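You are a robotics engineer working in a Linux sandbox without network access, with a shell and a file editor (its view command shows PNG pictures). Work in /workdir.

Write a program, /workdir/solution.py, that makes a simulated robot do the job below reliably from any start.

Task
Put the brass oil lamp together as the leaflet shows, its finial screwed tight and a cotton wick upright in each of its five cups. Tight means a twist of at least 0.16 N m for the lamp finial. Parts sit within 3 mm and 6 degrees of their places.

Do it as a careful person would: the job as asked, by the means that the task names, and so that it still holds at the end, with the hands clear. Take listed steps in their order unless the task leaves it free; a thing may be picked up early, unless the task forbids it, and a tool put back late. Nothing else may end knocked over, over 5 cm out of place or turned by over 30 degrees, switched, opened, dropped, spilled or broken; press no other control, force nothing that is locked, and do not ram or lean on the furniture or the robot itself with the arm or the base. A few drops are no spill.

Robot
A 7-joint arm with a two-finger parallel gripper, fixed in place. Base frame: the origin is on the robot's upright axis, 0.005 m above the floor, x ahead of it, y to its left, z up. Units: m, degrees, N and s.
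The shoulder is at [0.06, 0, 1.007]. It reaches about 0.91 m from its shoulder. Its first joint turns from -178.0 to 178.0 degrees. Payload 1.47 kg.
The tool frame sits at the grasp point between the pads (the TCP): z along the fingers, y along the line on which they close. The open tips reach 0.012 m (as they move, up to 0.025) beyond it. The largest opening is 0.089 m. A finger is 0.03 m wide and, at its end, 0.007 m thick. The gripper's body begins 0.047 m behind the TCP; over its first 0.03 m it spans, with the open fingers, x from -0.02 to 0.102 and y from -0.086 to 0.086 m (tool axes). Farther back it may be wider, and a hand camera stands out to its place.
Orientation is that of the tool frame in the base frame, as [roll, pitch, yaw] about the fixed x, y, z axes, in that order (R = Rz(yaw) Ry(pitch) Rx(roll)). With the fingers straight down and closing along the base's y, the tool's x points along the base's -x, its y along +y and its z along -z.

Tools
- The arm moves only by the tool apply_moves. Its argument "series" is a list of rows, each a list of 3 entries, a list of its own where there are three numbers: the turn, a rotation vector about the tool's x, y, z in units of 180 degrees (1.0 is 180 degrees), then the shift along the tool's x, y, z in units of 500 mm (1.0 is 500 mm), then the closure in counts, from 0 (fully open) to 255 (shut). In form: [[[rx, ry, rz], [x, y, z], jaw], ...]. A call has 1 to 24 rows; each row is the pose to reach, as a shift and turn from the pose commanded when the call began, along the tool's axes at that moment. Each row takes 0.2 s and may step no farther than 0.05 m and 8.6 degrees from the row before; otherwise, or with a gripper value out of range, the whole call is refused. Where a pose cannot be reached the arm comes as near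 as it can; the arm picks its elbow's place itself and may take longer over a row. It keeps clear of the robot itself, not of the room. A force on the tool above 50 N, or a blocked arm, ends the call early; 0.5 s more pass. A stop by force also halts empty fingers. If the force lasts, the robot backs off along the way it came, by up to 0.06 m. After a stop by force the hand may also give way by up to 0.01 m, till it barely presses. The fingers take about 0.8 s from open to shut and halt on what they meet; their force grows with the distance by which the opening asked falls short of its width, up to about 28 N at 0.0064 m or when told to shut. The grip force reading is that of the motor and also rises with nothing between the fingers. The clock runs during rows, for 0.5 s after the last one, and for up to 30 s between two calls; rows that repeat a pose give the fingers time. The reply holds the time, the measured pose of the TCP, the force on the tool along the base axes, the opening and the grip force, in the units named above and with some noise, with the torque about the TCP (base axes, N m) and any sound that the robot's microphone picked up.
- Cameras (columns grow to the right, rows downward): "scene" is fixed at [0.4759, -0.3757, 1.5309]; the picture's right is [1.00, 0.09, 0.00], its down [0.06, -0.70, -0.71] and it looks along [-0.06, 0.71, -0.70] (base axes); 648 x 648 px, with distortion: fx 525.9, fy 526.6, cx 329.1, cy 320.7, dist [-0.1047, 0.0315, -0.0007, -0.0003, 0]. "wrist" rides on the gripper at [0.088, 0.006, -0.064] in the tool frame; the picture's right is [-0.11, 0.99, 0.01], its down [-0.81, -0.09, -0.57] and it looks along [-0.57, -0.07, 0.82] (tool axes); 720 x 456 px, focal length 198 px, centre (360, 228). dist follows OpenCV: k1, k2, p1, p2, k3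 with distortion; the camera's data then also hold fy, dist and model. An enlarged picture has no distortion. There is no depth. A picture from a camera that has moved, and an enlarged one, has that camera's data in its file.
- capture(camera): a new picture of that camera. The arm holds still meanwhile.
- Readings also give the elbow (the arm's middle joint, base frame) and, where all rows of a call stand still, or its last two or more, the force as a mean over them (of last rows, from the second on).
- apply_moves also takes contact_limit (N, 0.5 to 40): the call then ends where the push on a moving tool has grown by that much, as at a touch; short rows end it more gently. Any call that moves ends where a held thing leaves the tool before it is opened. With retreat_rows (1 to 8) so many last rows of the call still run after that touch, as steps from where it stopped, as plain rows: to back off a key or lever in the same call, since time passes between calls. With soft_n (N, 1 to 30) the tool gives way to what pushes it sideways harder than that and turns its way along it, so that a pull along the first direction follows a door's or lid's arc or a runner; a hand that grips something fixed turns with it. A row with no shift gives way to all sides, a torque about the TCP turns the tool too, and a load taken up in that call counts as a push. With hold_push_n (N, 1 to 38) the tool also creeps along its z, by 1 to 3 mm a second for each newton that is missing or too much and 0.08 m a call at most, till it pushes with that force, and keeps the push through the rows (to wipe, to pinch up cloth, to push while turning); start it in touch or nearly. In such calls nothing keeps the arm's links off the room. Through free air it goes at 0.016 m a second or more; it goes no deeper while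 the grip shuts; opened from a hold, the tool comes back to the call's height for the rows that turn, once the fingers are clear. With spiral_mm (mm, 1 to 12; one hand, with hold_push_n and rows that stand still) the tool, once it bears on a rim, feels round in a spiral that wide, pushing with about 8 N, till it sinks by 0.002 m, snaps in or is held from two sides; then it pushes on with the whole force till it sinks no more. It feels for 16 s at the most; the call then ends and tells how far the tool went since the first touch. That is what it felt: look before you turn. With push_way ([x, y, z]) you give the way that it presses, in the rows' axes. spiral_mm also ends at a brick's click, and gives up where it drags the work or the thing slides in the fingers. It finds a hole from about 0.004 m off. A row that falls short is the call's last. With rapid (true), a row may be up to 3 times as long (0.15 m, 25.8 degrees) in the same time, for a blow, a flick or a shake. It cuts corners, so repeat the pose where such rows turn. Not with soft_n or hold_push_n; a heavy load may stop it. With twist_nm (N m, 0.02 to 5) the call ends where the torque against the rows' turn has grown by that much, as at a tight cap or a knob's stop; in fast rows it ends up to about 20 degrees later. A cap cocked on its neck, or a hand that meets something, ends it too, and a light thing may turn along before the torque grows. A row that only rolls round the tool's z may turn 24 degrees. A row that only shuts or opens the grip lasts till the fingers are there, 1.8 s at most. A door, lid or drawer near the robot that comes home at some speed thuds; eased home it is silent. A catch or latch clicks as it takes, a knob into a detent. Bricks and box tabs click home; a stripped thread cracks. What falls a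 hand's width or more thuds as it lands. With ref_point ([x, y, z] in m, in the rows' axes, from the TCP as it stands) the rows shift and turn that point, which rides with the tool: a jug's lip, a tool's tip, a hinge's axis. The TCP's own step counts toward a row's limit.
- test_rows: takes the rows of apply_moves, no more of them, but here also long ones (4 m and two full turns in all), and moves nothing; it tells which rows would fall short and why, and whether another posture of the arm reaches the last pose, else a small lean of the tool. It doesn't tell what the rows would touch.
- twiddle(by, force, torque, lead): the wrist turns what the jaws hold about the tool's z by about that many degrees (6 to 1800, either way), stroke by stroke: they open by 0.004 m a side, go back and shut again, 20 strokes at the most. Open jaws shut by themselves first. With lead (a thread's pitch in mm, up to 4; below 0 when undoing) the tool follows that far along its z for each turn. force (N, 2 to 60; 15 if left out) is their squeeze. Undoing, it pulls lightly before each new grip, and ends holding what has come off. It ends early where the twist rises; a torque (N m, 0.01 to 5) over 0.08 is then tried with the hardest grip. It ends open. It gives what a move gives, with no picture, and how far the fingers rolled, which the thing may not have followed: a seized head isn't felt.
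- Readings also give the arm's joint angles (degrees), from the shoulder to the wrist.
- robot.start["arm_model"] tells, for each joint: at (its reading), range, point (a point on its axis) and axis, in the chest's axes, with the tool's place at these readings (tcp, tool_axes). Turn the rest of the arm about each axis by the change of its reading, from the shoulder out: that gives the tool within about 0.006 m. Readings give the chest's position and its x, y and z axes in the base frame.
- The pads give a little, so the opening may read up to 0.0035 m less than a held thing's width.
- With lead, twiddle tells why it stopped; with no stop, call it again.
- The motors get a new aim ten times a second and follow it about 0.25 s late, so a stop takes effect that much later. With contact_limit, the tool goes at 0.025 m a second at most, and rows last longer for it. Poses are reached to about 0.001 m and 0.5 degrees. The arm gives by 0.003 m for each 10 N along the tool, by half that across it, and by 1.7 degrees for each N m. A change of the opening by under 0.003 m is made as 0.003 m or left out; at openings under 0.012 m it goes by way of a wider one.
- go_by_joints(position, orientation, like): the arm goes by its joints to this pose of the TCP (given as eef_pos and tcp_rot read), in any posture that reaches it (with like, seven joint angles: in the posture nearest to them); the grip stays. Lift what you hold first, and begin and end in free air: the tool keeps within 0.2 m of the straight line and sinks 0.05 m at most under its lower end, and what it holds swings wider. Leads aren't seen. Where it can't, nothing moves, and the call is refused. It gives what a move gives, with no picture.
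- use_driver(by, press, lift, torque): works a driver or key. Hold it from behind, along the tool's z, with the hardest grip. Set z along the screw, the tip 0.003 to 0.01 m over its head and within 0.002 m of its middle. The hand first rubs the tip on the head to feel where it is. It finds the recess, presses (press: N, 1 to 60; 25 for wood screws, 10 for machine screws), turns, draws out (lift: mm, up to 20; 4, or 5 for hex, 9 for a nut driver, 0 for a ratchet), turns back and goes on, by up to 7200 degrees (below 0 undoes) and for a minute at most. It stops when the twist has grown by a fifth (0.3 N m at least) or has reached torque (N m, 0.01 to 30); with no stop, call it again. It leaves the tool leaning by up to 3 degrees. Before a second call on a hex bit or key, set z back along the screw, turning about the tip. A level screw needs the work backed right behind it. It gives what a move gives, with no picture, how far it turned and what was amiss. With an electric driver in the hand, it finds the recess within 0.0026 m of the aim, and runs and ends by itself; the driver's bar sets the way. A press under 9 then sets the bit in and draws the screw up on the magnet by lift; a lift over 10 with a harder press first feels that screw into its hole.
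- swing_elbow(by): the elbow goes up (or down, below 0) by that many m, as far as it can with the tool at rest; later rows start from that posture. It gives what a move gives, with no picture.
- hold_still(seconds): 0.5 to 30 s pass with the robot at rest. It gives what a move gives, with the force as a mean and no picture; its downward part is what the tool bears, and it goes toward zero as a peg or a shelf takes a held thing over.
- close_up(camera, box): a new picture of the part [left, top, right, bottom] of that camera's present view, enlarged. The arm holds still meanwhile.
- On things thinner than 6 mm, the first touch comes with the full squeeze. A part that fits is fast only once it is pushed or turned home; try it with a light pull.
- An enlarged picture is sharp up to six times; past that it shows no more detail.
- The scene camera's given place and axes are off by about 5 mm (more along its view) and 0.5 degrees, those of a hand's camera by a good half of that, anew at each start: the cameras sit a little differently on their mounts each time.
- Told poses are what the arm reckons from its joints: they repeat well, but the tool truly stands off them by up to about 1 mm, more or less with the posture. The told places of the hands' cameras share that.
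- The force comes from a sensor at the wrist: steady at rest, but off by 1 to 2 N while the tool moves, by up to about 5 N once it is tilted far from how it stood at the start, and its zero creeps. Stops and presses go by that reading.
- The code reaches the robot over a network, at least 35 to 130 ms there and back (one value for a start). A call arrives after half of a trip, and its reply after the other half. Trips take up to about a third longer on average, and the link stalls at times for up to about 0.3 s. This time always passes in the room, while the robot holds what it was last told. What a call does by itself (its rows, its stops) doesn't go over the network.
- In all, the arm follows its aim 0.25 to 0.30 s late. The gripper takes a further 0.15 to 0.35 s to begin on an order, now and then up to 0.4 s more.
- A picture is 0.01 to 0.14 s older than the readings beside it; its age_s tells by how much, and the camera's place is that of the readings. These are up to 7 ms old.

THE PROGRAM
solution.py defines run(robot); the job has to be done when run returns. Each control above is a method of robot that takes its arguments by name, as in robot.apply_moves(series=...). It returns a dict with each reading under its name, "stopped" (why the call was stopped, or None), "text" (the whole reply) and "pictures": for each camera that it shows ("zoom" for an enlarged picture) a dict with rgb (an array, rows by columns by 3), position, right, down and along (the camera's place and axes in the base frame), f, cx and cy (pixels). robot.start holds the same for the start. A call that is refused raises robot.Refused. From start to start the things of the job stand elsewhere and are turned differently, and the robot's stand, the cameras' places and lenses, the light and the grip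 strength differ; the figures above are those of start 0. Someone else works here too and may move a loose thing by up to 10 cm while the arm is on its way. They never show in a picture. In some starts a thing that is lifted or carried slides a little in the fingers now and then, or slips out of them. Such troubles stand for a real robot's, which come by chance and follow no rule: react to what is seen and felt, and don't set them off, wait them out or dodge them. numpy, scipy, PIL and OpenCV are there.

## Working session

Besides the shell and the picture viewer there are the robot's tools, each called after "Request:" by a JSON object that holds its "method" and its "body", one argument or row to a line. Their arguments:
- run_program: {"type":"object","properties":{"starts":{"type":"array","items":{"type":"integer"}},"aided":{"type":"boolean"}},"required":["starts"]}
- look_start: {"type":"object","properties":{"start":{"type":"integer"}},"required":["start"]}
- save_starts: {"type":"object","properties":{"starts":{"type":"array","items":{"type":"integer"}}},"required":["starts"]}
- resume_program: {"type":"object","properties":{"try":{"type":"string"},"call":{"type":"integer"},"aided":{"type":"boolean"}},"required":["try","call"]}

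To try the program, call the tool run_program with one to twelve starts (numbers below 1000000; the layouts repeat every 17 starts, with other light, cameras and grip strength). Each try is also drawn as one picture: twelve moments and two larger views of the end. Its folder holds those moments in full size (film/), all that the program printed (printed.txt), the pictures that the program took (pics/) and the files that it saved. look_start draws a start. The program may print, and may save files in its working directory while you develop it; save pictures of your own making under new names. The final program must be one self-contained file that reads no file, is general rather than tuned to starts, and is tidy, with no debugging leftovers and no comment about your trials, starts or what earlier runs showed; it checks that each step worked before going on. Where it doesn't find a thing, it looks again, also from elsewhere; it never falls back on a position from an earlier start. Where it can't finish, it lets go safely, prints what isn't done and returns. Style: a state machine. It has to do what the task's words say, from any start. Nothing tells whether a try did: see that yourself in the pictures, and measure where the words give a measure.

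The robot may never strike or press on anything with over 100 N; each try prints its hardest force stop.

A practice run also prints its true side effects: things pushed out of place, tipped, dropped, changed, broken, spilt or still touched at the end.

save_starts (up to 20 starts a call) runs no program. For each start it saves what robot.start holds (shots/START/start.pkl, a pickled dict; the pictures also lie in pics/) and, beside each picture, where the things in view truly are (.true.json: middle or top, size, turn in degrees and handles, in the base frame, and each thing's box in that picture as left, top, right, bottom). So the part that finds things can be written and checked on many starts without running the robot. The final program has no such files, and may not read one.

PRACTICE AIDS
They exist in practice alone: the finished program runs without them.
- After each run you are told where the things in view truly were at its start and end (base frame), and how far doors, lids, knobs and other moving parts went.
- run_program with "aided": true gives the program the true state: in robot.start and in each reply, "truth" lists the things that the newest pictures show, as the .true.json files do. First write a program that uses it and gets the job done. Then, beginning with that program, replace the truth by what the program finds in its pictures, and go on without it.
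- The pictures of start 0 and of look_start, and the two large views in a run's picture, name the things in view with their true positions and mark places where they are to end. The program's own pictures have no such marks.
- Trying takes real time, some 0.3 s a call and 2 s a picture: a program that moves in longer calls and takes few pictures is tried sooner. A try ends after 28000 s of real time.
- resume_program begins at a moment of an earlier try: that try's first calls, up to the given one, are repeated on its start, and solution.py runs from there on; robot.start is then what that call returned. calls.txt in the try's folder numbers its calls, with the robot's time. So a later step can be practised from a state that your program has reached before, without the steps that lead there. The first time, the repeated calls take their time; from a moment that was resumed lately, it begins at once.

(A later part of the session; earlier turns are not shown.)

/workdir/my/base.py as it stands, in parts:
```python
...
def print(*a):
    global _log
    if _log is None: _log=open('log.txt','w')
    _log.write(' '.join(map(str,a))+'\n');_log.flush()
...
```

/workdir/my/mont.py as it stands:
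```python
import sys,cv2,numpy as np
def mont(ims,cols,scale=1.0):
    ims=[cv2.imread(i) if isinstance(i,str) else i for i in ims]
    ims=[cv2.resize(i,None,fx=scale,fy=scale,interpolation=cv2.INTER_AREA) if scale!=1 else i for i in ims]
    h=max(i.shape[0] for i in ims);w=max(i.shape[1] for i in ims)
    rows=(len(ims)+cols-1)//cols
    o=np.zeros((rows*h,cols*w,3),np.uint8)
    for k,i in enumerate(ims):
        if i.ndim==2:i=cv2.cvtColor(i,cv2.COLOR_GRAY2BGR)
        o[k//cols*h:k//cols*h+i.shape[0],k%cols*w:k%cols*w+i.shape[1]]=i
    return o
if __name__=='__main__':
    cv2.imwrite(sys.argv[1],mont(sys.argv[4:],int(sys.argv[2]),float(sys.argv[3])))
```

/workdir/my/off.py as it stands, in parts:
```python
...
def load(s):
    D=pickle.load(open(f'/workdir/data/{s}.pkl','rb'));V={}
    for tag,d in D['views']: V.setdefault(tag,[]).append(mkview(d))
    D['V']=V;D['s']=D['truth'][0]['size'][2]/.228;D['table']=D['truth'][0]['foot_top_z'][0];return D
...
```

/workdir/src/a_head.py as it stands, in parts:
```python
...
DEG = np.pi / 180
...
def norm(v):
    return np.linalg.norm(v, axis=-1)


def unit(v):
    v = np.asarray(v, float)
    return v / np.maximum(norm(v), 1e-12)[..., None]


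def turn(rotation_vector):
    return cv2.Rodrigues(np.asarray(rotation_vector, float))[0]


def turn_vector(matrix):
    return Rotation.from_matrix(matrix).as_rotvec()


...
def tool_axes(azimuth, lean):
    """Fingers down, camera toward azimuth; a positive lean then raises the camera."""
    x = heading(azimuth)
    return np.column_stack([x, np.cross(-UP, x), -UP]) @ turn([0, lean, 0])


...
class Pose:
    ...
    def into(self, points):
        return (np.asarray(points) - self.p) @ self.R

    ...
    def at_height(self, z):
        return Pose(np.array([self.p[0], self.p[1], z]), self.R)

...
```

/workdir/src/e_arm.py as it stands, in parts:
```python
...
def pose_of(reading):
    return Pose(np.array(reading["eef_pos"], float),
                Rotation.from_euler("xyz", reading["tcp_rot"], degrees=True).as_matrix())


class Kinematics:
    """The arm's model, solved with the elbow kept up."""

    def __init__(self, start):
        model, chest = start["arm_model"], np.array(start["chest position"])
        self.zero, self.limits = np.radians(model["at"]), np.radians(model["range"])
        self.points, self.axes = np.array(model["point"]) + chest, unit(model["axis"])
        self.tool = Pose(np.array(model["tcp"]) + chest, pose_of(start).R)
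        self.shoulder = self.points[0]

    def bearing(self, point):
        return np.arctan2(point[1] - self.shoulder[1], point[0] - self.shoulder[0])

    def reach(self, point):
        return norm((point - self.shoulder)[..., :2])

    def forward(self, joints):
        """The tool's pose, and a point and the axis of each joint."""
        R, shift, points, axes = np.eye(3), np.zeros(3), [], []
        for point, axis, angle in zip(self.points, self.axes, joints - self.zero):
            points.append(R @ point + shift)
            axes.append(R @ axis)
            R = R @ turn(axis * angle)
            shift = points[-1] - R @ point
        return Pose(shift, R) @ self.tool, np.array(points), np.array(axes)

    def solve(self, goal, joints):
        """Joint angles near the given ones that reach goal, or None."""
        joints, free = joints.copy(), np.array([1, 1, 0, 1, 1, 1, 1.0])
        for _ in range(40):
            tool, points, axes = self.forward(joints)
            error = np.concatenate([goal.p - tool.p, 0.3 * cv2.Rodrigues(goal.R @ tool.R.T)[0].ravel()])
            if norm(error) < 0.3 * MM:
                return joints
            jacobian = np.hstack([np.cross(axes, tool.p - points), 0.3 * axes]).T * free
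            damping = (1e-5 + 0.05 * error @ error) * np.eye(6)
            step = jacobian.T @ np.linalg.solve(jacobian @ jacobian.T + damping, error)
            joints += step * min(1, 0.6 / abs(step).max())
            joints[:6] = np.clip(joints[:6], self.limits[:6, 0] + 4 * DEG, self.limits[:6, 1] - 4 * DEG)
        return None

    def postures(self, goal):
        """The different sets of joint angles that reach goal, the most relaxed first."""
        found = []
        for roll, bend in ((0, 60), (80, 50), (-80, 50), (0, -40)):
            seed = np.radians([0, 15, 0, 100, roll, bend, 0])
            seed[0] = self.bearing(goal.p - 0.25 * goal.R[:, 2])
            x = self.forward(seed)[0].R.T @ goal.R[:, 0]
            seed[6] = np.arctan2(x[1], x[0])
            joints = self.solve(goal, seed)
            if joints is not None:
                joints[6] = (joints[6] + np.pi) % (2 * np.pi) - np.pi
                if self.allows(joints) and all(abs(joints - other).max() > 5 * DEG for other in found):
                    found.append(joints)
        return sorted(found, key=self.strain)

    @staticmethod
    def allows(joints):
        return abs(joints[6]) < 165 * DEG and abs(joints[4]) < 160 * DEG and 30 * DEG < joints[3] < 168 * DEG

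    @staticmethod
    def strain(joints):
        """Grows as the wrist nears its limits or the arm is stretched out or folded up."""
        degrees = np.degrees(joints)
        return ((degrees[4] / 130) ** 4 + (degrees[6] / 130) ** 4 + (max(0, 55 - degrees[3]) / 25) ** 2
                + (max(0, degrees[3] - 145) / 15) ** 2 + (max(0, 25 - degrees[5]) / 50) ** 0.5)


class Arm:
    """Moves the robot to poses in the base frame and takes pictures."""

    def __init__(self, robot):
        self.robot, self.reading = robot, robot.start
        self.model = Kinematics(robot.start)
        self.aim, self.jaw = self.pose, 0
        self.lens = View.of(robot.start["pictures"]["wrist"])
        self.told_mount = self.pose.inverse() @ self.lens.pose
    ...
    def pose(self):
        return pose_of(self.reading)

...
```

View /workdir/start0/pics/000_scene.png

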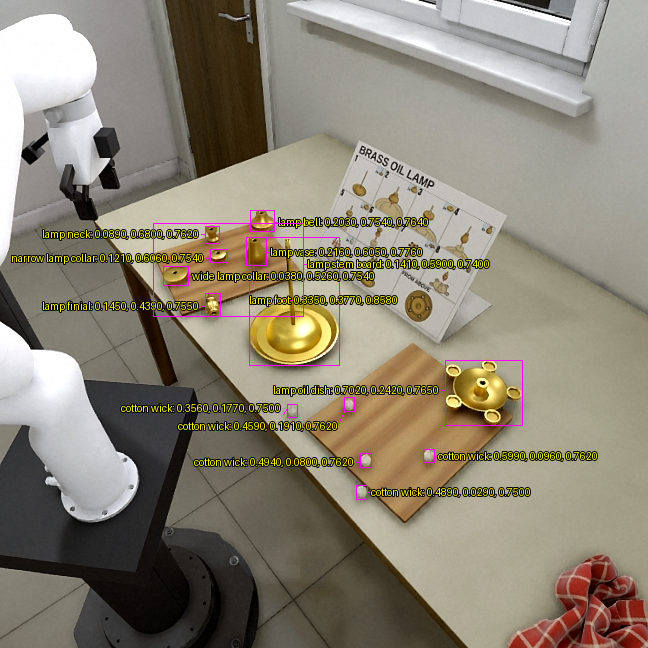

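```bash
cd /workdir && head -c 2600 my/all.txt; ls runs; ls runs/007* | head -30; python3 -c "
import pickle
D=pickle.load(open('data/1.pkl','rb'))
for t in D['truth']: print(t)
print(D['more'].keys())
print([ (tag) for tag,d in D['views']])
"
```

```text
0
   lamp foot [0.335, 0.377, 0.858] [0.186, 0.186, 0.246] 128.0 0 [0.735, 0.981]
   lamp bell [0.203, 0.754, 0.764] [0.06, 0.06, 0.037] 105.0 0 [0.746, 0.783]
   wide lamp collar [0.038, 0.526, 0.754] [0.056, 0.056, 0.016] 144.0 0 [0.746, 0.762]
   lamp vase [0.216, 0.605, 0.776] [0.047, 0.047, 0.059] -37.0 0 [0.746, 0.805]
   narrow lamp collar [0.121, 0.606, 0.754] [0.039, 0.039, 0.016] 122.0 0 [0.746, 0.762]
   lamp neck [0.089, 0.68, 0.762] [0.03, 0.03, 0.032] 131.0 0 [0.746, 0.778]
   lamp oil dish [0.702, 0.242, 0.765] [0.145, 0.139, 0.039] -22.0 0 [0.746, 0.785]
   cotton wick [0.459, 0.191, 0.762] [0.017, 0.017, 0.031] 155.0 0 [0.746, 0.777]
   cotton wick [0.356, 0.177, 0.75] [0.017, 0.017, 0.031] -58.0 0 [0.735, 0.766]
   cotton wick [0.599, 0.096, 0.762] [0.017, 0.017, 0.031] 81.0 0 [0.746, 0.777]
   cotton wick [0.489, 0.029, 0.75] [0.017, 0.017, 0.031] 115.0 0 [0.735, 0.766]
   cotton wick [0.494, 0.08, 0.762] [0.017, 0.017, 0.031] 155.0 0 [0.746, 0.777]
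   lamp finial [0.145, 0.439, 0.755] [0.031, 0.031, 0.056] -76.0 76 [0.732, 0.777]
   lamp stem board [0.141, 0.59, 0.74] [0.247, 0.293, 0.011] -57.0 0 [0.735, 0.746]
1
   lamp foot [0.346, 0.354, 0.853] [0.177, 0.177, 0.235] 43.0 0 [0.736, 0.97]
   lamp bell [0.157, 0.659, 0.766] [0.058, 0.058, 0.035] 75.0 0 [0.748, 0.783]
   wide lamp collar [0.107, 0.401, 0.756] [0.054, 0.054, 0.015] -131.0 0 [0.748, 0.764]
   lamp vase [0.23, 0.555, 0.777] [0.045, 0.045, 0.057] 11.0 0 [0.748, 0.805]
   narrow lamp collar [0.154, 0.543, 0.756] [0.037, 0.037, 0.015] -178.0 0 [0.748, 0.764]
   lamp neck [0.171, 0.418, 0.764] [0.029, 0.029, 0.031] -47.0 0 [0.748, 0.779]
   lamp oil dish [0.605, 0.265, 0.767] [0.138, 0.133, 0.037] -10.0 0 [0.748, 0.785]
   cotton wick [0.494, 0.297, 0.763] [0.016, 0.016, 0.03] 100.0 0 [0.748, 0.778]
   cotton wick [0.496, 0.09, 0.763] [0.016, 0.016, 0.03] 82.0 0 [0.748, 0.778]
   cotton wick [0.563, 0.128, 0.763] [0.016, 0.016, 0.03] 35.0 0 [0.748, 0.778]
   cotton wick [0.444, 0.153, 0.763] [0.016, 0.016, 0.03] -91.0 0 [0.748, 0.778]
   cotton wick [0.547, 0.168, 0.763] [0.016, 0.016, 0.03] -95.0 0 [0.748, 0.778]
   lamp finial [0.009, 0.585, 0.763] [0.03, 0.03, 0.054] 126.0 90 [0.748, 0.778]
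   lamp stem board [0.158, 0.575, 0.742] [0.247, 0.317, 0.013] -46.0 0 [0.736, 0.748]
2
   lamp foot [0.492, 0.051, 0.847] [0.159, 0.159, 0.211] -136.0 0 [0.742, 0.953]
   lamp bell [0.579, 0.328, 0.769] [0.052, 0.052, 0.031] -169.0 0 [0.754, 0.785]
   wide lamp collar [0.305, 0.263, 0.761] [0.048, 0.048, 0.014] -169.0 0 [0.754, 0.768]
   lamp vase [0.365, 0.221, 0.779] [0.041, 0.041, 002_start0
003_start0
004_start0
005_start3
006_start0
006_start1
006_start10
006_start11
006_start2
006_start3
006_start4
006_start5
006_start6
006_start7
006_start8
006_start9
007_start12
007_start13
007_start14
007_start15
007_start16
007_start17
runs/007_start12:
calls.txt
film
film.png
log.txt
o.pkl
pics
printed.txt
solution.py

runs/007_start13:
calls.txt
film
film.png
log.txt
o.pkl
pics
printed.txt
solution.py

runs/007_start14:
calls.txt
film
film.png
log.txt
o.pkl
pics
printed.txt
solution.py

{'name': 'lamp foot', 'centre': [0.346, 0.354, 0.853], 'size': [0.177, 0.177, 0.235], 'yaw': 43.0, 'tilt': 0, 'foot_top_z': [0.736, 0.97]}
{'name': 'lamp bell', 'centre': [0.157, 0.659, 0.766], 'size': [0.058, 0.058, 0.035], 'yaw': 75.0, 'tilt': 0, 'foot_top_z': [0.748, 0.783]}
{'name': 'wide lamp collar', 'centre': [0.107, 0.401, 0.756], 'size': [0.054, 0.054, 0.015], 'yaw': -131.0, 'tilt': 0, 'foot_top_z': [0.748, 0.764]}
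{'name': 'lamp vase', 'centre': [0.23, 0.555, 0.777], 'size': [0.045, 0.045, 0.057], 'yaw': 11.0, 'tilt': 0, 'foot_top_z': [0.748, 0.805]}
{'name': 'narrow lamp collar', 'centre': [0.154, 0.543, 0.756], 'size': [0.037, 0.037, 0.015], 'yaw': -178.0, 'tilt': 0, 'foot_top_z': [0.748, 0.764]}
{'name': 'lamp neck', 'centre': [0.171, 0.418, 0.764], 'size': [0.029, 0.029, 0.031], 'yaw': -47.0, 'tilt': 0, 'foot_top_z': [0.748, 0.779]}
{'name': 'lamp oil dish', 'centre': [0.605, 0.265, 0.767], 'size': [0.138, 0.133, 0.037], 'yaw': -10.0, 'tilt': 0, 'foot_top_z': [0.748, 0.785]}
{'name': 'cotton wick', 'centre': [0.494, 0.297, 0.763], 'size': [0.016, 0.016, 0.03], 'yaw': 100.0, 'tilt': 0, 'foot_top_z': [0.748, 0.778]}
{'name': 'cotton wick', 'centre': [0.496, 0.09, 0.763], 'size': [0.016, 0.016, 0.03], 'yaw': 82.0, 'tilt': 0, 'foot_top_z': [0.748, 0.778]}
{'name': 'cotton wick', 'centre': [0.563, 0.128, 0.763], 'size': [0.016, 0.016, 0.03], 'yaw': 35.0, 'tilt': 0, 'foot_top_z': [0.748, 0.778]}
{'name': 'cotton wick', 'centre': [0.444, 0.153, 0.763], 'size': [0.016, 0.016, 0.03], 'yaw': -91.0, 'tilt': 0, 'foot_top_z': [0.748, 0.778]}
{'name': 'cotton wick', 'centre': [0.547, 0.168, 0.763], 'size': [0.016, 0.016, 0.03], 'yaw': -95.0, 'tilt': 0, 'foot_top_z': [0.748, 0.778]}
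{'name': 'lamp finial', 'centre': [0.009, 0.585, 0.763], 'size': [0.03, 0.03, 0.054], 'yaw': 126.0, 'tilt': 90, 'foot_top_z': [0.748, 0.778]}
{'name': 'lamp stem board', 'centre': [0.158, 0.575, 0.742], 'size': [0.247, 0.317, 0.013], 'yaw': -46.0, 'tilt': 0, 'foot_top_z': [0.736, 0.748]}
dict_keys(['lamp foot', 'lamp bell', 'wide lamp collar', 'lamp vase', 'narrow lamp collar', 'lamp neck', 'lamp oil dish', 'lamp finial', 'lamp stem board', 'oil lamp leaflet', 'lamp wick board'])
['foot', 'tip', 'foot', 'tip', 'foot', 'tip', 'foot', 'tip', 'wide', 'leaf', 'mid', 'pano', 1, 2, 3, 4, 5, 12, 'pano', 1, 2, 3, 4, 5, 12, 'pano', 6, 7, 8, 9, 10, 11, 'pano', 6, 7, 8, 9, 10, 11]
```

```bash
cd /workdir && cat > my/t1.py <<'E'
exec(open('my/off.py').read())
np.set_printoptions(precision=4)
for s in (0,3,7):
    S=pickle.load(open(f'shots/{s}/start.pkl','rb'))
    K=Kinematics(S)
    t,p,a=K.forward(np.zeros(7))
    print(S['eef_pos'],S['joint angles'],S['chest position'])
    if s==0: print(np.degrees(K.limits).T)
    print(np.hstack([p,a]));print(t.p,t.R.ravel())
E
python3 my/t1.py; cat runs/007_start13/log.txt | grep go | head -12; python3 -c "
import pickle
for s in range(18):
    D=pickle.load(open(f'/workdir/data/{s}.pkl','rb'))
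    print(s,[(k.split()[1][:4],t['centre'],t['yaw']) for k,t in D['more'].items() if 'board' in k or 'leaf' in k])
"
```

```text
[0.0185, 0.3568, 1.0662] [96.4, -23.2, 0.2, 123.4, 0.1, 79.9, -83.4] [0.0, 0.0001, 1.007]
[[-175. -116. -175.   -3. -175.  -95. -175.]
 [ 175.  118.  175.  181.  175.  178.  175.]]
[[ 0.06    0.0001  1.007   0.      0.      1.    ]
 [ 0.06    0.0001  1.007  -0.0001  1.      0.    ]
 [ 0.0599  0.0001  1.3    -0.      0.      1.    ]
 [ 0.1125  0.0002  1.3    -0.0001  1.      0.    ]
 [ 0.0351  0.0001  1.6425 -0.     -0.      1.    ]
 [ 0.0351  0.0001  1.6425 -0.      1.      0.0001]
 [-0.0409  0.0001  1.7395  0.     -0.      1.    ]]
[-0.0409  0.0001  1.8893] [-1.     -0.0005  0.0002  0.0005 -1.      0.0006  0.0002  0.0006  1.    ]
[0.1883, 0.3925, 1.0337] [71.6, -12.7, 0.2, 119.4, 0.1, 73.3, -108.2] [0.0, 0.0002, 1.0071]
[[ 0.06    0.0002  1.0071  0.      0.      1.    ]
 [ 0.06    0.0002  1.0071  0.      1.      0.    ]
 [ 0.06    0.0003  1.3001 -0.      0.      1.    ]
 [ 0.1126  0.0002  1.3001 -0.      1.      0.    ]
 [ 0.0351  0.0002  1.6426  0.0001 -0.      1.    ]
 [ 0.0351  0.0002  1.6426  0.      1.      0.0001]
 [-0.0408  0.0001  1.7396  0.0001 -0.0001  1.    ]]
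[-0.0408  0.0001  1.8894] [-1.      0.0001  0.     -0.0001 -1.     -0.0001  0.     -0.0001  1.    ]
[0.4762, -0.2416, 1.0044] [-24.9, 1.0, -5.3, 109.6, 0.1, 69.4, 149.8] [-0.0002, -0.0, 1.007]
[[ 0.0598  0.      1.007   0.      0.      1.    ]
 [ 0.0598  0.      1.007   0.      1.      0.    ]
 [ 0.0598 -0.0001  1.3    -0.0001  0.      1.    ]
 [ 0.1123 -0.      1.3    -0.      1.      0.    ]
 [ 0.0348 -0.      1.6425 -0.0001 -0.      1.    ]
 [ 0.0348 -0.      1.6425  0.0001  1.      0.    ]
 [-0.0412  0.      1.7395 -0.0002  0.      1.    ]]
[-0.0413  0.      1.8893] [-1.      0.0002 -0.0003 -0.0002 -1.      0.     -0.0003  0.      1.    ]
go [ 52. -20.   0. 124.  -0.  50.   1.] [49.7, -20.3, 1.7, 124.1, 0.7, 49.7, 0.0] [-0.2 -0.6 -0.7] [-0.3 -0.4 -0.4]
go [ 68.  31.   0.  59. -20.  97. -74.] [66.1, 30.7, 3.8, 58.4, -21.6, 97.2, -73.2] [-0.2  0.5 -0.3] [-0.2  0.4 -0.1]
go [34. 34.  0. 54. 20. 98. 75.] [33.7, 33.5, 0.3, 54.0, 19.8, 98.1, 74.7] [ 0.3 -0.4 -0.2] [ 0.  -0.1  0. ]
go [52. -0.  0. 84. -0. 77.  1.] [45.9, -0.7, 5.6, 83.8, 0.0, 76.7, 0.5] [ 0.5 -0.5  0.2] [ 0.3 -0.6 -0.3]
go [ 89.  -1.   0. 107.  -0.  54.   1.] [62.3, -1.2, 26.0, 107.2, 0.6, 54.2, -0.2] [ 1.7 -0.2  0.3] [ 1.6 -0.1  0.2]
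go [ 63.  -1.   0. 107.  -0.  54.   1.] [48.2, -1.1, 14.5, 107.0, 0.0, 54.3, 0.8] [-1.6  0.6  0.6] [-1.6  0.7  0.7]
go [ 36.  -5.   0. 107.  -0.  66.   1.] [33.9, -5.4, 2.0, 107.5, 0.0, 65.7, 0.7] [-0.6  0.9  0. ] [-0.6  0.8 -0.1]
go [  8.  -5.   0. 107.  -0.  66.   1.] [9.3, -5.4, -1.5, 107.4, 0.0, 65.8, 0.5] [-0.2 -0.5  0.3] [-0.1  0.6 -0.5]
0 [('stem', [0.141, 0.59, 0.74], -57.0), ('lamp', [0.554, 0.575, 0.862], -44.0), ('wick', [0.569, 0.173, 0.74], -43.0)]
1 [('stem', [0.158, 0.575, 0.742], -46.0), ('lamp', [0.5, 0.645, 0.866], -45.0), ('wick', [0.561, 0.204, 0.742], -38.0)]
2 [('stem', [0.443, 0.304, 0.748], -89.0), ('lamp', [0.751, 0.018, 0.869], -92.0), ('wick', [0.471, -0.223, 0.748], -81.0)]
3 [('lamp', [0.518, 0.537, 0.88], -48.0), ('stem', [0.151, 0.545, 0.754], -54.0), ('wick', [0.508, 0.14, 0.754], -56.0)]
4 [('wick', [0.409, -0.219, 0.742], -96.0), ('lamp', [0.752, 0.045, 0.862], -86.0), ('stem', [0.469, 0.32, 0.742], -87.0)]
5 [('stem', [0.167, 0.626, 0.749], -38.0), ('wick', [0.576, 0.212, 0.749], -32.0), ('lamp', [0.571, 0.615, 0.866], -43.0)]
6 [('stem', [0.262, 0.572, 0.741], -38.0), ('lamp', [0.623, 0.656, 0.867], -36.0), ('wick', [0.657, 0.171, 0.741], -41.0)]
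7 [('lamp', [0.768, 0.088, 0.864], -90.0), ('stem', [0.476, 0.32, 0.746], -92.0), ('wick', [0.493, -0.293, 0.746], -78.0)]
8 [('stem', [0.147, 0.486, 0.745], -51.0), ('lamp', [0.554, 0.564, 0.87], -52.0), ('wick', [0.576, 0.133, 0.745], -39.0)]
9 [('stem', [0.248, 0.587, 0.745], -61.0), ('wick', [0.561, 0.157, 0.745], -58.0), ('lamp', [0.677, 0.484, 0.864], -48.0)]
10 [('stem', [0.499, 0.286, 0.753], -93.0), ('lamp', [0.768, -0.041, 0.874], -99.0), ('wick', [0.443, -0.263, 0.753], -94.0)]
11 [('lamp', [0.716, -0.121, 0.861], -107.0), ('stem', [0.449, 0.154, 0.742], -92.0), ('wick', [0.406, -0.376, 0.742], -107.0)]
12 [('stem', [0.195, 0.497, 0.752], -61.0), ('lamp', [0.59, 0.521, 0.875], -33.0), ('wick', [0.543, 0.099, 0.752], -45.0)]
13 [('stem', [0.258, 0.608, 0.752], -43.0), ('lamp', [0.662, 0.626, 0.871], -58.0), ('wick', [0.626, 0.183, 0.752], -50.0)]
14 [('stem', [0.486, 0.212, 0.739], -91.0), ('lamp', [0.779, -0.028, 0.862], -109.0), ('wick', [0.428, -0.365, 0.739], -90.0)]
15 [('wick', [0.456, -0.202, 0.74], -86.0), ('stem', [0.423, 0.336, 0.74], -82.0), ('lamp', [0.709, 0.141, 0.861], -85.0)]
16 [('stem', [0.215, 0.57, 0.737], -45.0), ('lamp', [0.646, 0.637, 0.863], -39.0), ('wick', [0.653, 0.218, 0.737], -45.0)]
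17 [('stem', [0.141, 0.59, 0.74], -57.0), ('lamp', [0.554, 0.575, 0.862], -44.0), ('wick', [0.569, 0.173, 0.74], -43.0)]
```

```bash
cd /workdir && python3 - <<'E'
import re
s=open('src/e_arm.py').read()
a=s.index('class Kinematics');b=s.index('class Arm:')
new='''class Kinematics:
    """The arm's model, solved with the elbow kept up."""

    def __init__(self, start):
        model, chest = start["arm_model"], np.array(start["chest position"])
        self.zero = np.radians(model["at"])
        self.points, self.axes = np.array(model["point"]) + chest, unit(model["axis"])
        self.tool = Pose(np.array(model["tcp"]) + chest, pose_of(start).R)
        tool, points = self.forward(np.zeros(7))
        self.shoulder = points[1]
        self.upper_arm, self.forearm = points[3] - points[1], points[5] - points[3]
        self.wrist = tool.into(points[5])

    def bearing(self, point):
        return np.arctan2(point[..., 1] - self.shoulder[1], point[..., 0] - self.shoulder[0])

    def reach(self, point):
        return norm((point - self.shoulder)[..., :2])

    def forward(self, joints):
        """The tool's pose and a point on each joint's axis."""
        R, shift, points = np.eye(3), np.zeros(3), []
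        for point, axis, angle in zip(self.points, self.axes, joints - self.zero):
            points.append(R @ point + shift)
            R = R @ turn(axis * angle)
            shift = points[-1] - R @ point
        return Pose(shift, R) @ self.tool, np.array(points)

    def postures(self, poses, near=None):
        """For each pose of the tool: joint angles, their strain (infinite if out of reach) and points
        along wrist and forearm. It takes the most relaxed posture, or the one closest to near."""
        p = np.array([pose.p for pose in poses])[:, None]
        x, y, z = np.array([pose.R for pose in poses]).transpose(2, 0, 1)[:, :, None]
        j7 = np.radians(np.arange(-165.5, 166, 3))[:, None]
        hinge = -np.sin(j7) * x - np.cos(j7) * y
        wrist = p + self.wrist[2] * z + self.wrist[0] * (np.cos(j7) * x - np.sin(j7) * y)
        a, b, c = norm(self.upper_arm), norm(self.forearm), norm(wrist - self.shoulder)
        slope = np.arctan2(self.reach(wrist), wrist[..., 2] - self.shoulder[2])
        j1 = self.bearing(wrist)
        j2 = slope - np.arccos(np.clip((a * a + c * c - b * b) / (2 * a * c), -1, 1))
        pitch = slope + np.arccos(np.clip((b * b + c * c - a * a) / (2 * b * c), -1, 1))
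        j2, pitch = j2 - np.arctan2(*self.upper_arm[::2]), pitch - np.arctan2(*self.forearm[::2])
        along = np.dstack([np.sin(pitch) * np.cos(j1), np.sin(pitch) * np.sin(j1), np.cos(pitch)])
        level = np.dstack([-np.sin(j1), np.cos(j1), 0 * j1])
        j5 = np.arctan2(dot(np.cross(level, hinge), along), dot(level, hinge))
        j6 = np.arctan2(dot(np.cross(along, z), hinge), dot(along, z))
        joints = np.dstack([j1, j2, 0 * j1, pitch - j2, j5, j6, 0 * j1 + j7.T])
        skew = dot(along, hinge)
        solved = np.pad(skew[:, 1:] * skew[:, :-1] <= 0, ((0, 0), (0, 1)))
        strain = np.where(solved, self.strain(joints), np.inf)
        rank = strain if near is None else norm(joints - np.reshape(near, (-1, 1, 7))) + 1e-3 * strain
        best = np.arange(len(p)), rank.argmin(1)
        wrist, hinge, along = wrist[best], hinge[best], along[best]
        links = [wrist + side * hinge for side in (-0.035, 0.035)] + [wrist - k * 0.06 * along for k in range(5)]
        return joints[best], strain[best], np.stack(links, 1)

    @staticmethod
    def strain(joints):
        """Grows as the wrist nears its limits or the arm is stretched out or folded up."""
        j1, j2, _, j4, j5, j6, j7 = np.moveaxis(np.degrees(joints), -1, 0)
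        allowed = (abs(j1) < 165) & (abs(j2) < 105) & (j4 > 38) & (j4 < 165) & (abs(j5) < 160) & (j6 > -80) & (j6 < 150)
        return np.where(allowed, (j5 / 120) ** 4 + (j7 / 135) ** 6 + (np.maximum(60 - j4, 0) / 20) ** 2
                        + (np.maximum(j4 - 145, 0) / 12) ** 2 + np.exp(-(j6 / 20) ** 2), np.inf)


'''
s=s[:a]+new+s[b:]
open('src/e_arm.py','w').write(s)
s=open('src/a_head.py').read()
s=s.replace('''def unit(v):''','''def dot(a, b):
    return (a * b).sum(-1)


def unit(v):''')
open('src/a_head.py','w').write(s)
E
cat > my/t1.py <<'E'
exec(open('my/off.py').read())
S=pickle.load(open(f'shots/0/start.pkl','rb'))
K=Kinematics(S)
for lean in (-40,0,60,90):
  for r in (.35,.55,.75):
    P=[Pose(np.array([.06+r,0,.77 if lean<90 else .97]),tool_axes(a*DEG,lean*DEG)) for a in range(0,181,30)]
    t=time.time();J,st,L=K.postures(P);J2,st2,_=K.postures([p.at_height(1.07) for p in P],J)
    print('lean',lean,'r',r)
    for a,p,j,s,l,j2,s2 in zip(range(0,181,30),P,J,st,L,J2,st2):
        if s<99:
            f=K.forward(j)[0]
            print('  ',a,np.degrees(j).round(),round(s,2),'err',round(norm(f.p-p.p)*1000),round(norm(turn_vector(f.R.T@p.R))/DEG,1),'low',round(l[:,2].min(),3),np.degrees(j2).round(),round(s2,1))
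E
python3 my/t1.py
```

```text
lean -40 r 0.35
   0 [  0.  29.   0. 115.   0.  76.  -0.] 0.0 err 1 0.6 low 1.008 [  0.   9.   0.  90.  -0. 121.  -0.] 0.0
   30 [  9.  26.   0. 119. -14.  73. -12.] 0.0 err 0 0.1 low 1.002 [ 11.   6.   0.  95. -15. 117. -24.] 0.0
   60 [ 16.  21.   0. 129. -29.  64. -24.] 0.0 err 5 1.8 low 0.994 [ 19.  -4.   0. 108. -26. 107. -42.] 0.0
   90 [ 19.  13.   0. 142. -49.  52. -30.] 0.03 err 3 0.7 low 0.99 [ 25. -18.   0. 124. -36.  93. -64.] 0.0
   120 [ 16.   5.   0. 155. -78.  39. -34.] 0.86 err 4 1.0 low 0.987 [ 24. -34.   0. 140. -41.  75. -84.] 0.1
   150 [   5.    0.    0.  160. -121.   26.  -28.] 2.84 err 3 0.8 low 0.992 [  15.  -51.    0.  154.  -33.   52. -124.] 1.1
lean -40 r 0.55
   30 [  7.  65.   0.  50. -15. 102. -22.] 0.26 err 0 0.3 low 0.996 [  10.   64.    0.   23. -168. -138. -166.] inf
   60 [ 12.  51.   0.  77. -29.  82. -36.] 0.0 err 1 0.3 low 0.985 [ 14.  44.   0.  42. -33. 120. -58.] 0.8
   90 [ 14.  39.   0. 100. -44.  61. -48.] 0.02 err 6 2.0 low 0.975 [ 16.  19.   0.  82. -38.  91. -72.] 0.0
   120 [ 10.  30.   0. 118. -67.  40. -54.] 0.12 err 8 2.0 low 0.969 [ 14.   3.   0. 106. -42.  65. -90.] 0.1
   150 [   1.   26.    0.  124. -103.   20.  -52.] 0.9 err 4 1.0 low 0.972 [   6.   -8.    0.  122.  -37.   38. -121.] 0.5
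lean -40 r 0.75
   120 [  9.  64.   0.  59. -47.  52. -84.] 0.09 err 10 2.7 low 0.941 [  16.   62.    0.   23.  -29.   79. -166.] inf
   150 [  2.  54.   0.  79. -60.  22. -96.] 0.49 err 5 1.1 low 0.931 [   5.   32.    0.   70.  -29.   47. -132.] 0.9
lean 0 r 0.35
   0 [  0.   2.   0. 154.   1.  24.  -0.] 0.77 err 1 0.3 low 1.017 [  0. -25.   0. 124.   0.  81.  -0.] 0.0
   30 [  0.   2.   0. 154.   1.  24. -30.] 0.77 err 1 0.3 low 1.017 [  0. -25.   0. 124.   0.  81. -30.] 0.0
   60 [  0.   2.   0. 154.   1.  24. -60.] 0.78 err 1 0.3 low 1.017 [  0. -25.   0. 124.   0.  81. -60.] 0.0
   90 [  0.   2.   0. 154.   1.  24. -90.] 0.86 err 1 0.3 low 1.017 [  0. -25.   0. 124.   0.  81. -90.] 0.1
   120 [   0.    2.    0.  154.    1.   24. -121.] 1.27 err 1 0.2 low 1.017 [   0.  -25.    0.  124.    0.   81. -121.] 0.5
   150 [   0.    2.    0.  154.    1.   24. -150.] 2.69 err 1 0.2 low 1.017 [   0.  -25.    0.  124.    0.   81. -150.] 1.9
lean 0 r 0.55
   0 [  0.  31.   0. 109.   0.  40.  -0.] 0.02 err 2 0.4 low 1.017 [ 0. 15.  0. 82.  0. 84. -0.] 0.0
   30 [  0.  31.   0. 109.   0.  40. -30.] 0.02 err 2 0.4 low 1.017 [  0.  15.   0.  82.   0.  84. -30.] 0.0
   60 [  0.  31.   0. 109.   0.  40. -60.] 0.03 err 2 0.4 low 1.017 [  0.  15.   0.  82.   0.  84. -60.] 0.0
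   90 [  0.  31.   0. 109.   0.  40. -90.] 0.11 err 2 0.4 low 1.017 [  0.  15.   0.  82.   0.  84. -90.] 0.1
   120 [   0.   31.    0.  109.    0.   40. -121.] 0.53 err 1 0.4 low 1.017 [   0.   15.    0.   82.    0.   84. -121.] 0.5
   150 [   0.   31.    0.  109.    0.   40. -150.] 1.94 err 1 0.4 low 1.017 [   0.   15.    0.   82.    0.   84. -150.] 1.9
lean 0 r 0.75
lean 60 r 0.35
   30 [-37.  46.  -0. 163. -56. -74. -30.] 2.37 err 0 2.6 low 0.821 [ -43.  -24.   -0.  149. -107.  -61.   63.] 0.8
   60 [ -44.   46.   -0.  137. -103.  -59.   -4.] 0.54 err 0 0.4 low 0.826 [ -40.   -1.   -0.  128. -119.  -79.   50.] 1.0
   90 [ -34.   55.   -0.  108. -130.  -71.   15.] 1.39 err 0 0.7 low 0.822 [ -33.  -10.   -0.  124.   48.  103. -130.] 0.8
   120 [ -22.   36.   -0.  115.   33.   84. -162.] 3.05 err 1 0.6 low 0.947 [ -25.    8.   -0.  102.   35.  119. -142.] 1.3
lean 60 r 0.55
   0 [  0.  46.   0. 139.   0. -64.  -0.] 0.0 err 0 0.5 low 0.827 [  0. -11.   0. 144.   1. -13.  -0.] 0.7
   30 [-21.  48.  -0. 127. -52. -57.   2.] 0.04 err 2 1.4 low 0.826 [ -24.    9.   -0.  113. -101.  -46.   72.] 0.5
   60 [ -27.   62.   -0.   89. -103.  -63.   32.] 0.54 err 0 0.7 low 0.822 [ -25.   33.   -0.   78. -116.  -75.   72.] 0.9
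   90 [ -20.   49.   -0.   90.   57.   79. -144.] 1.55 err 6 2.9 low 0.929 [ -22.   25.   -0.   82.   54.   99. -118.] 0.5
   120 [ -17.   71.   -0.   49.   38.  107. -144.] 1.82 err 0 2.8 low 0.929 [ -15.   59.   -0.   23.    9.  150. -166.] inf
lean 60 r 0.75
   0 [  0.  61.   0.  94.   0. -35.  -0.] 0.05 err 1 0.3 low 0.827 [ 0. 25.  0. 99.  1. -3. -0.] 1.0
   30 [-17.  76.  -0.  55. -88. -39.  60.] 0.38 err 2 0.7 low 0.834 [ -5.  27.  -0.  85.  69.  32. -84.] 0.2
   60 [ -13.   68.   -0.   59.   75.   60. -121.] 0.66 err 8 2.4 low 0.901 [-14.  46.  -0.  53.  62.  72. -94.] 0.3
lean 90 r 0.35
   60 [ -45.   -1.   -0.  153.   77.   97. -154.] 2.72 err 1 1.4 low 1.022 [ -46.  -18.   -0.  152.   79.  102. -136.] 1.5
   90 [ -38.   17.   -0.  127.   57.  111. -154.] 2.21 err 1 2.9 low 1.022 [ -39.    5.   -0.  125.   60.  119. -142.] 1.4
   120 [ -27.   33.   -0.  102.   41.  127. -154.] 2.17 err 2 1.6 low 1.022 [ -28.   24.   -0.   99.   46.  136. -144.] 1.5
   150 [ -15.   45.   -0.   80.   23.  142. -162.] 3.04 err 5 2.1 low 1.032 [ -14.   39.   -0.   73.   20.  154. -166.] inf
lean 90 r 0.55
   30 [ -17.    7.   -0.  141.  129.   69. -156.] 3.76 err 2 0.7 low 1.026 [ -15.   -6.   -0.  138.  125.   58. -144.] 2.7
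   60 [ -26.   23.   -0.  119.   93.   88. -144.] 1.87 err 3 2.0 low 1.012 [ -26.   11.   -0.  119.   93.   87. -132.] 1.2
   90 [ -26.   44.   -0.   86.   71.  110. -136.] 1.15 err 1 2.8 low 1.0 [ -27.   35.   -0.   85.   76.  113. -124.] 0.7
lean 90 r 0.75
   0 [  0.  51.   0.  98.   0. -59.  -0.] 0.0 err 0 0.4 low 0.894 [  0.  38.   0. 101.   0. -50.  -0.] 0.0
   30 [-16.  63.  -0.  72. -56. -61.  36.] 0.05 err 0 0.3 low 0.888 [-17.  52.  -0.  73. -61. -56.  44.] 0.1
   60 [ -18.   55.   -0.   68.   97.   80. -124.] 1.01 err 0 0.2 low 0.983 [ -18.   47.   -0.   67.   95.   79. -114.] 0.8
```

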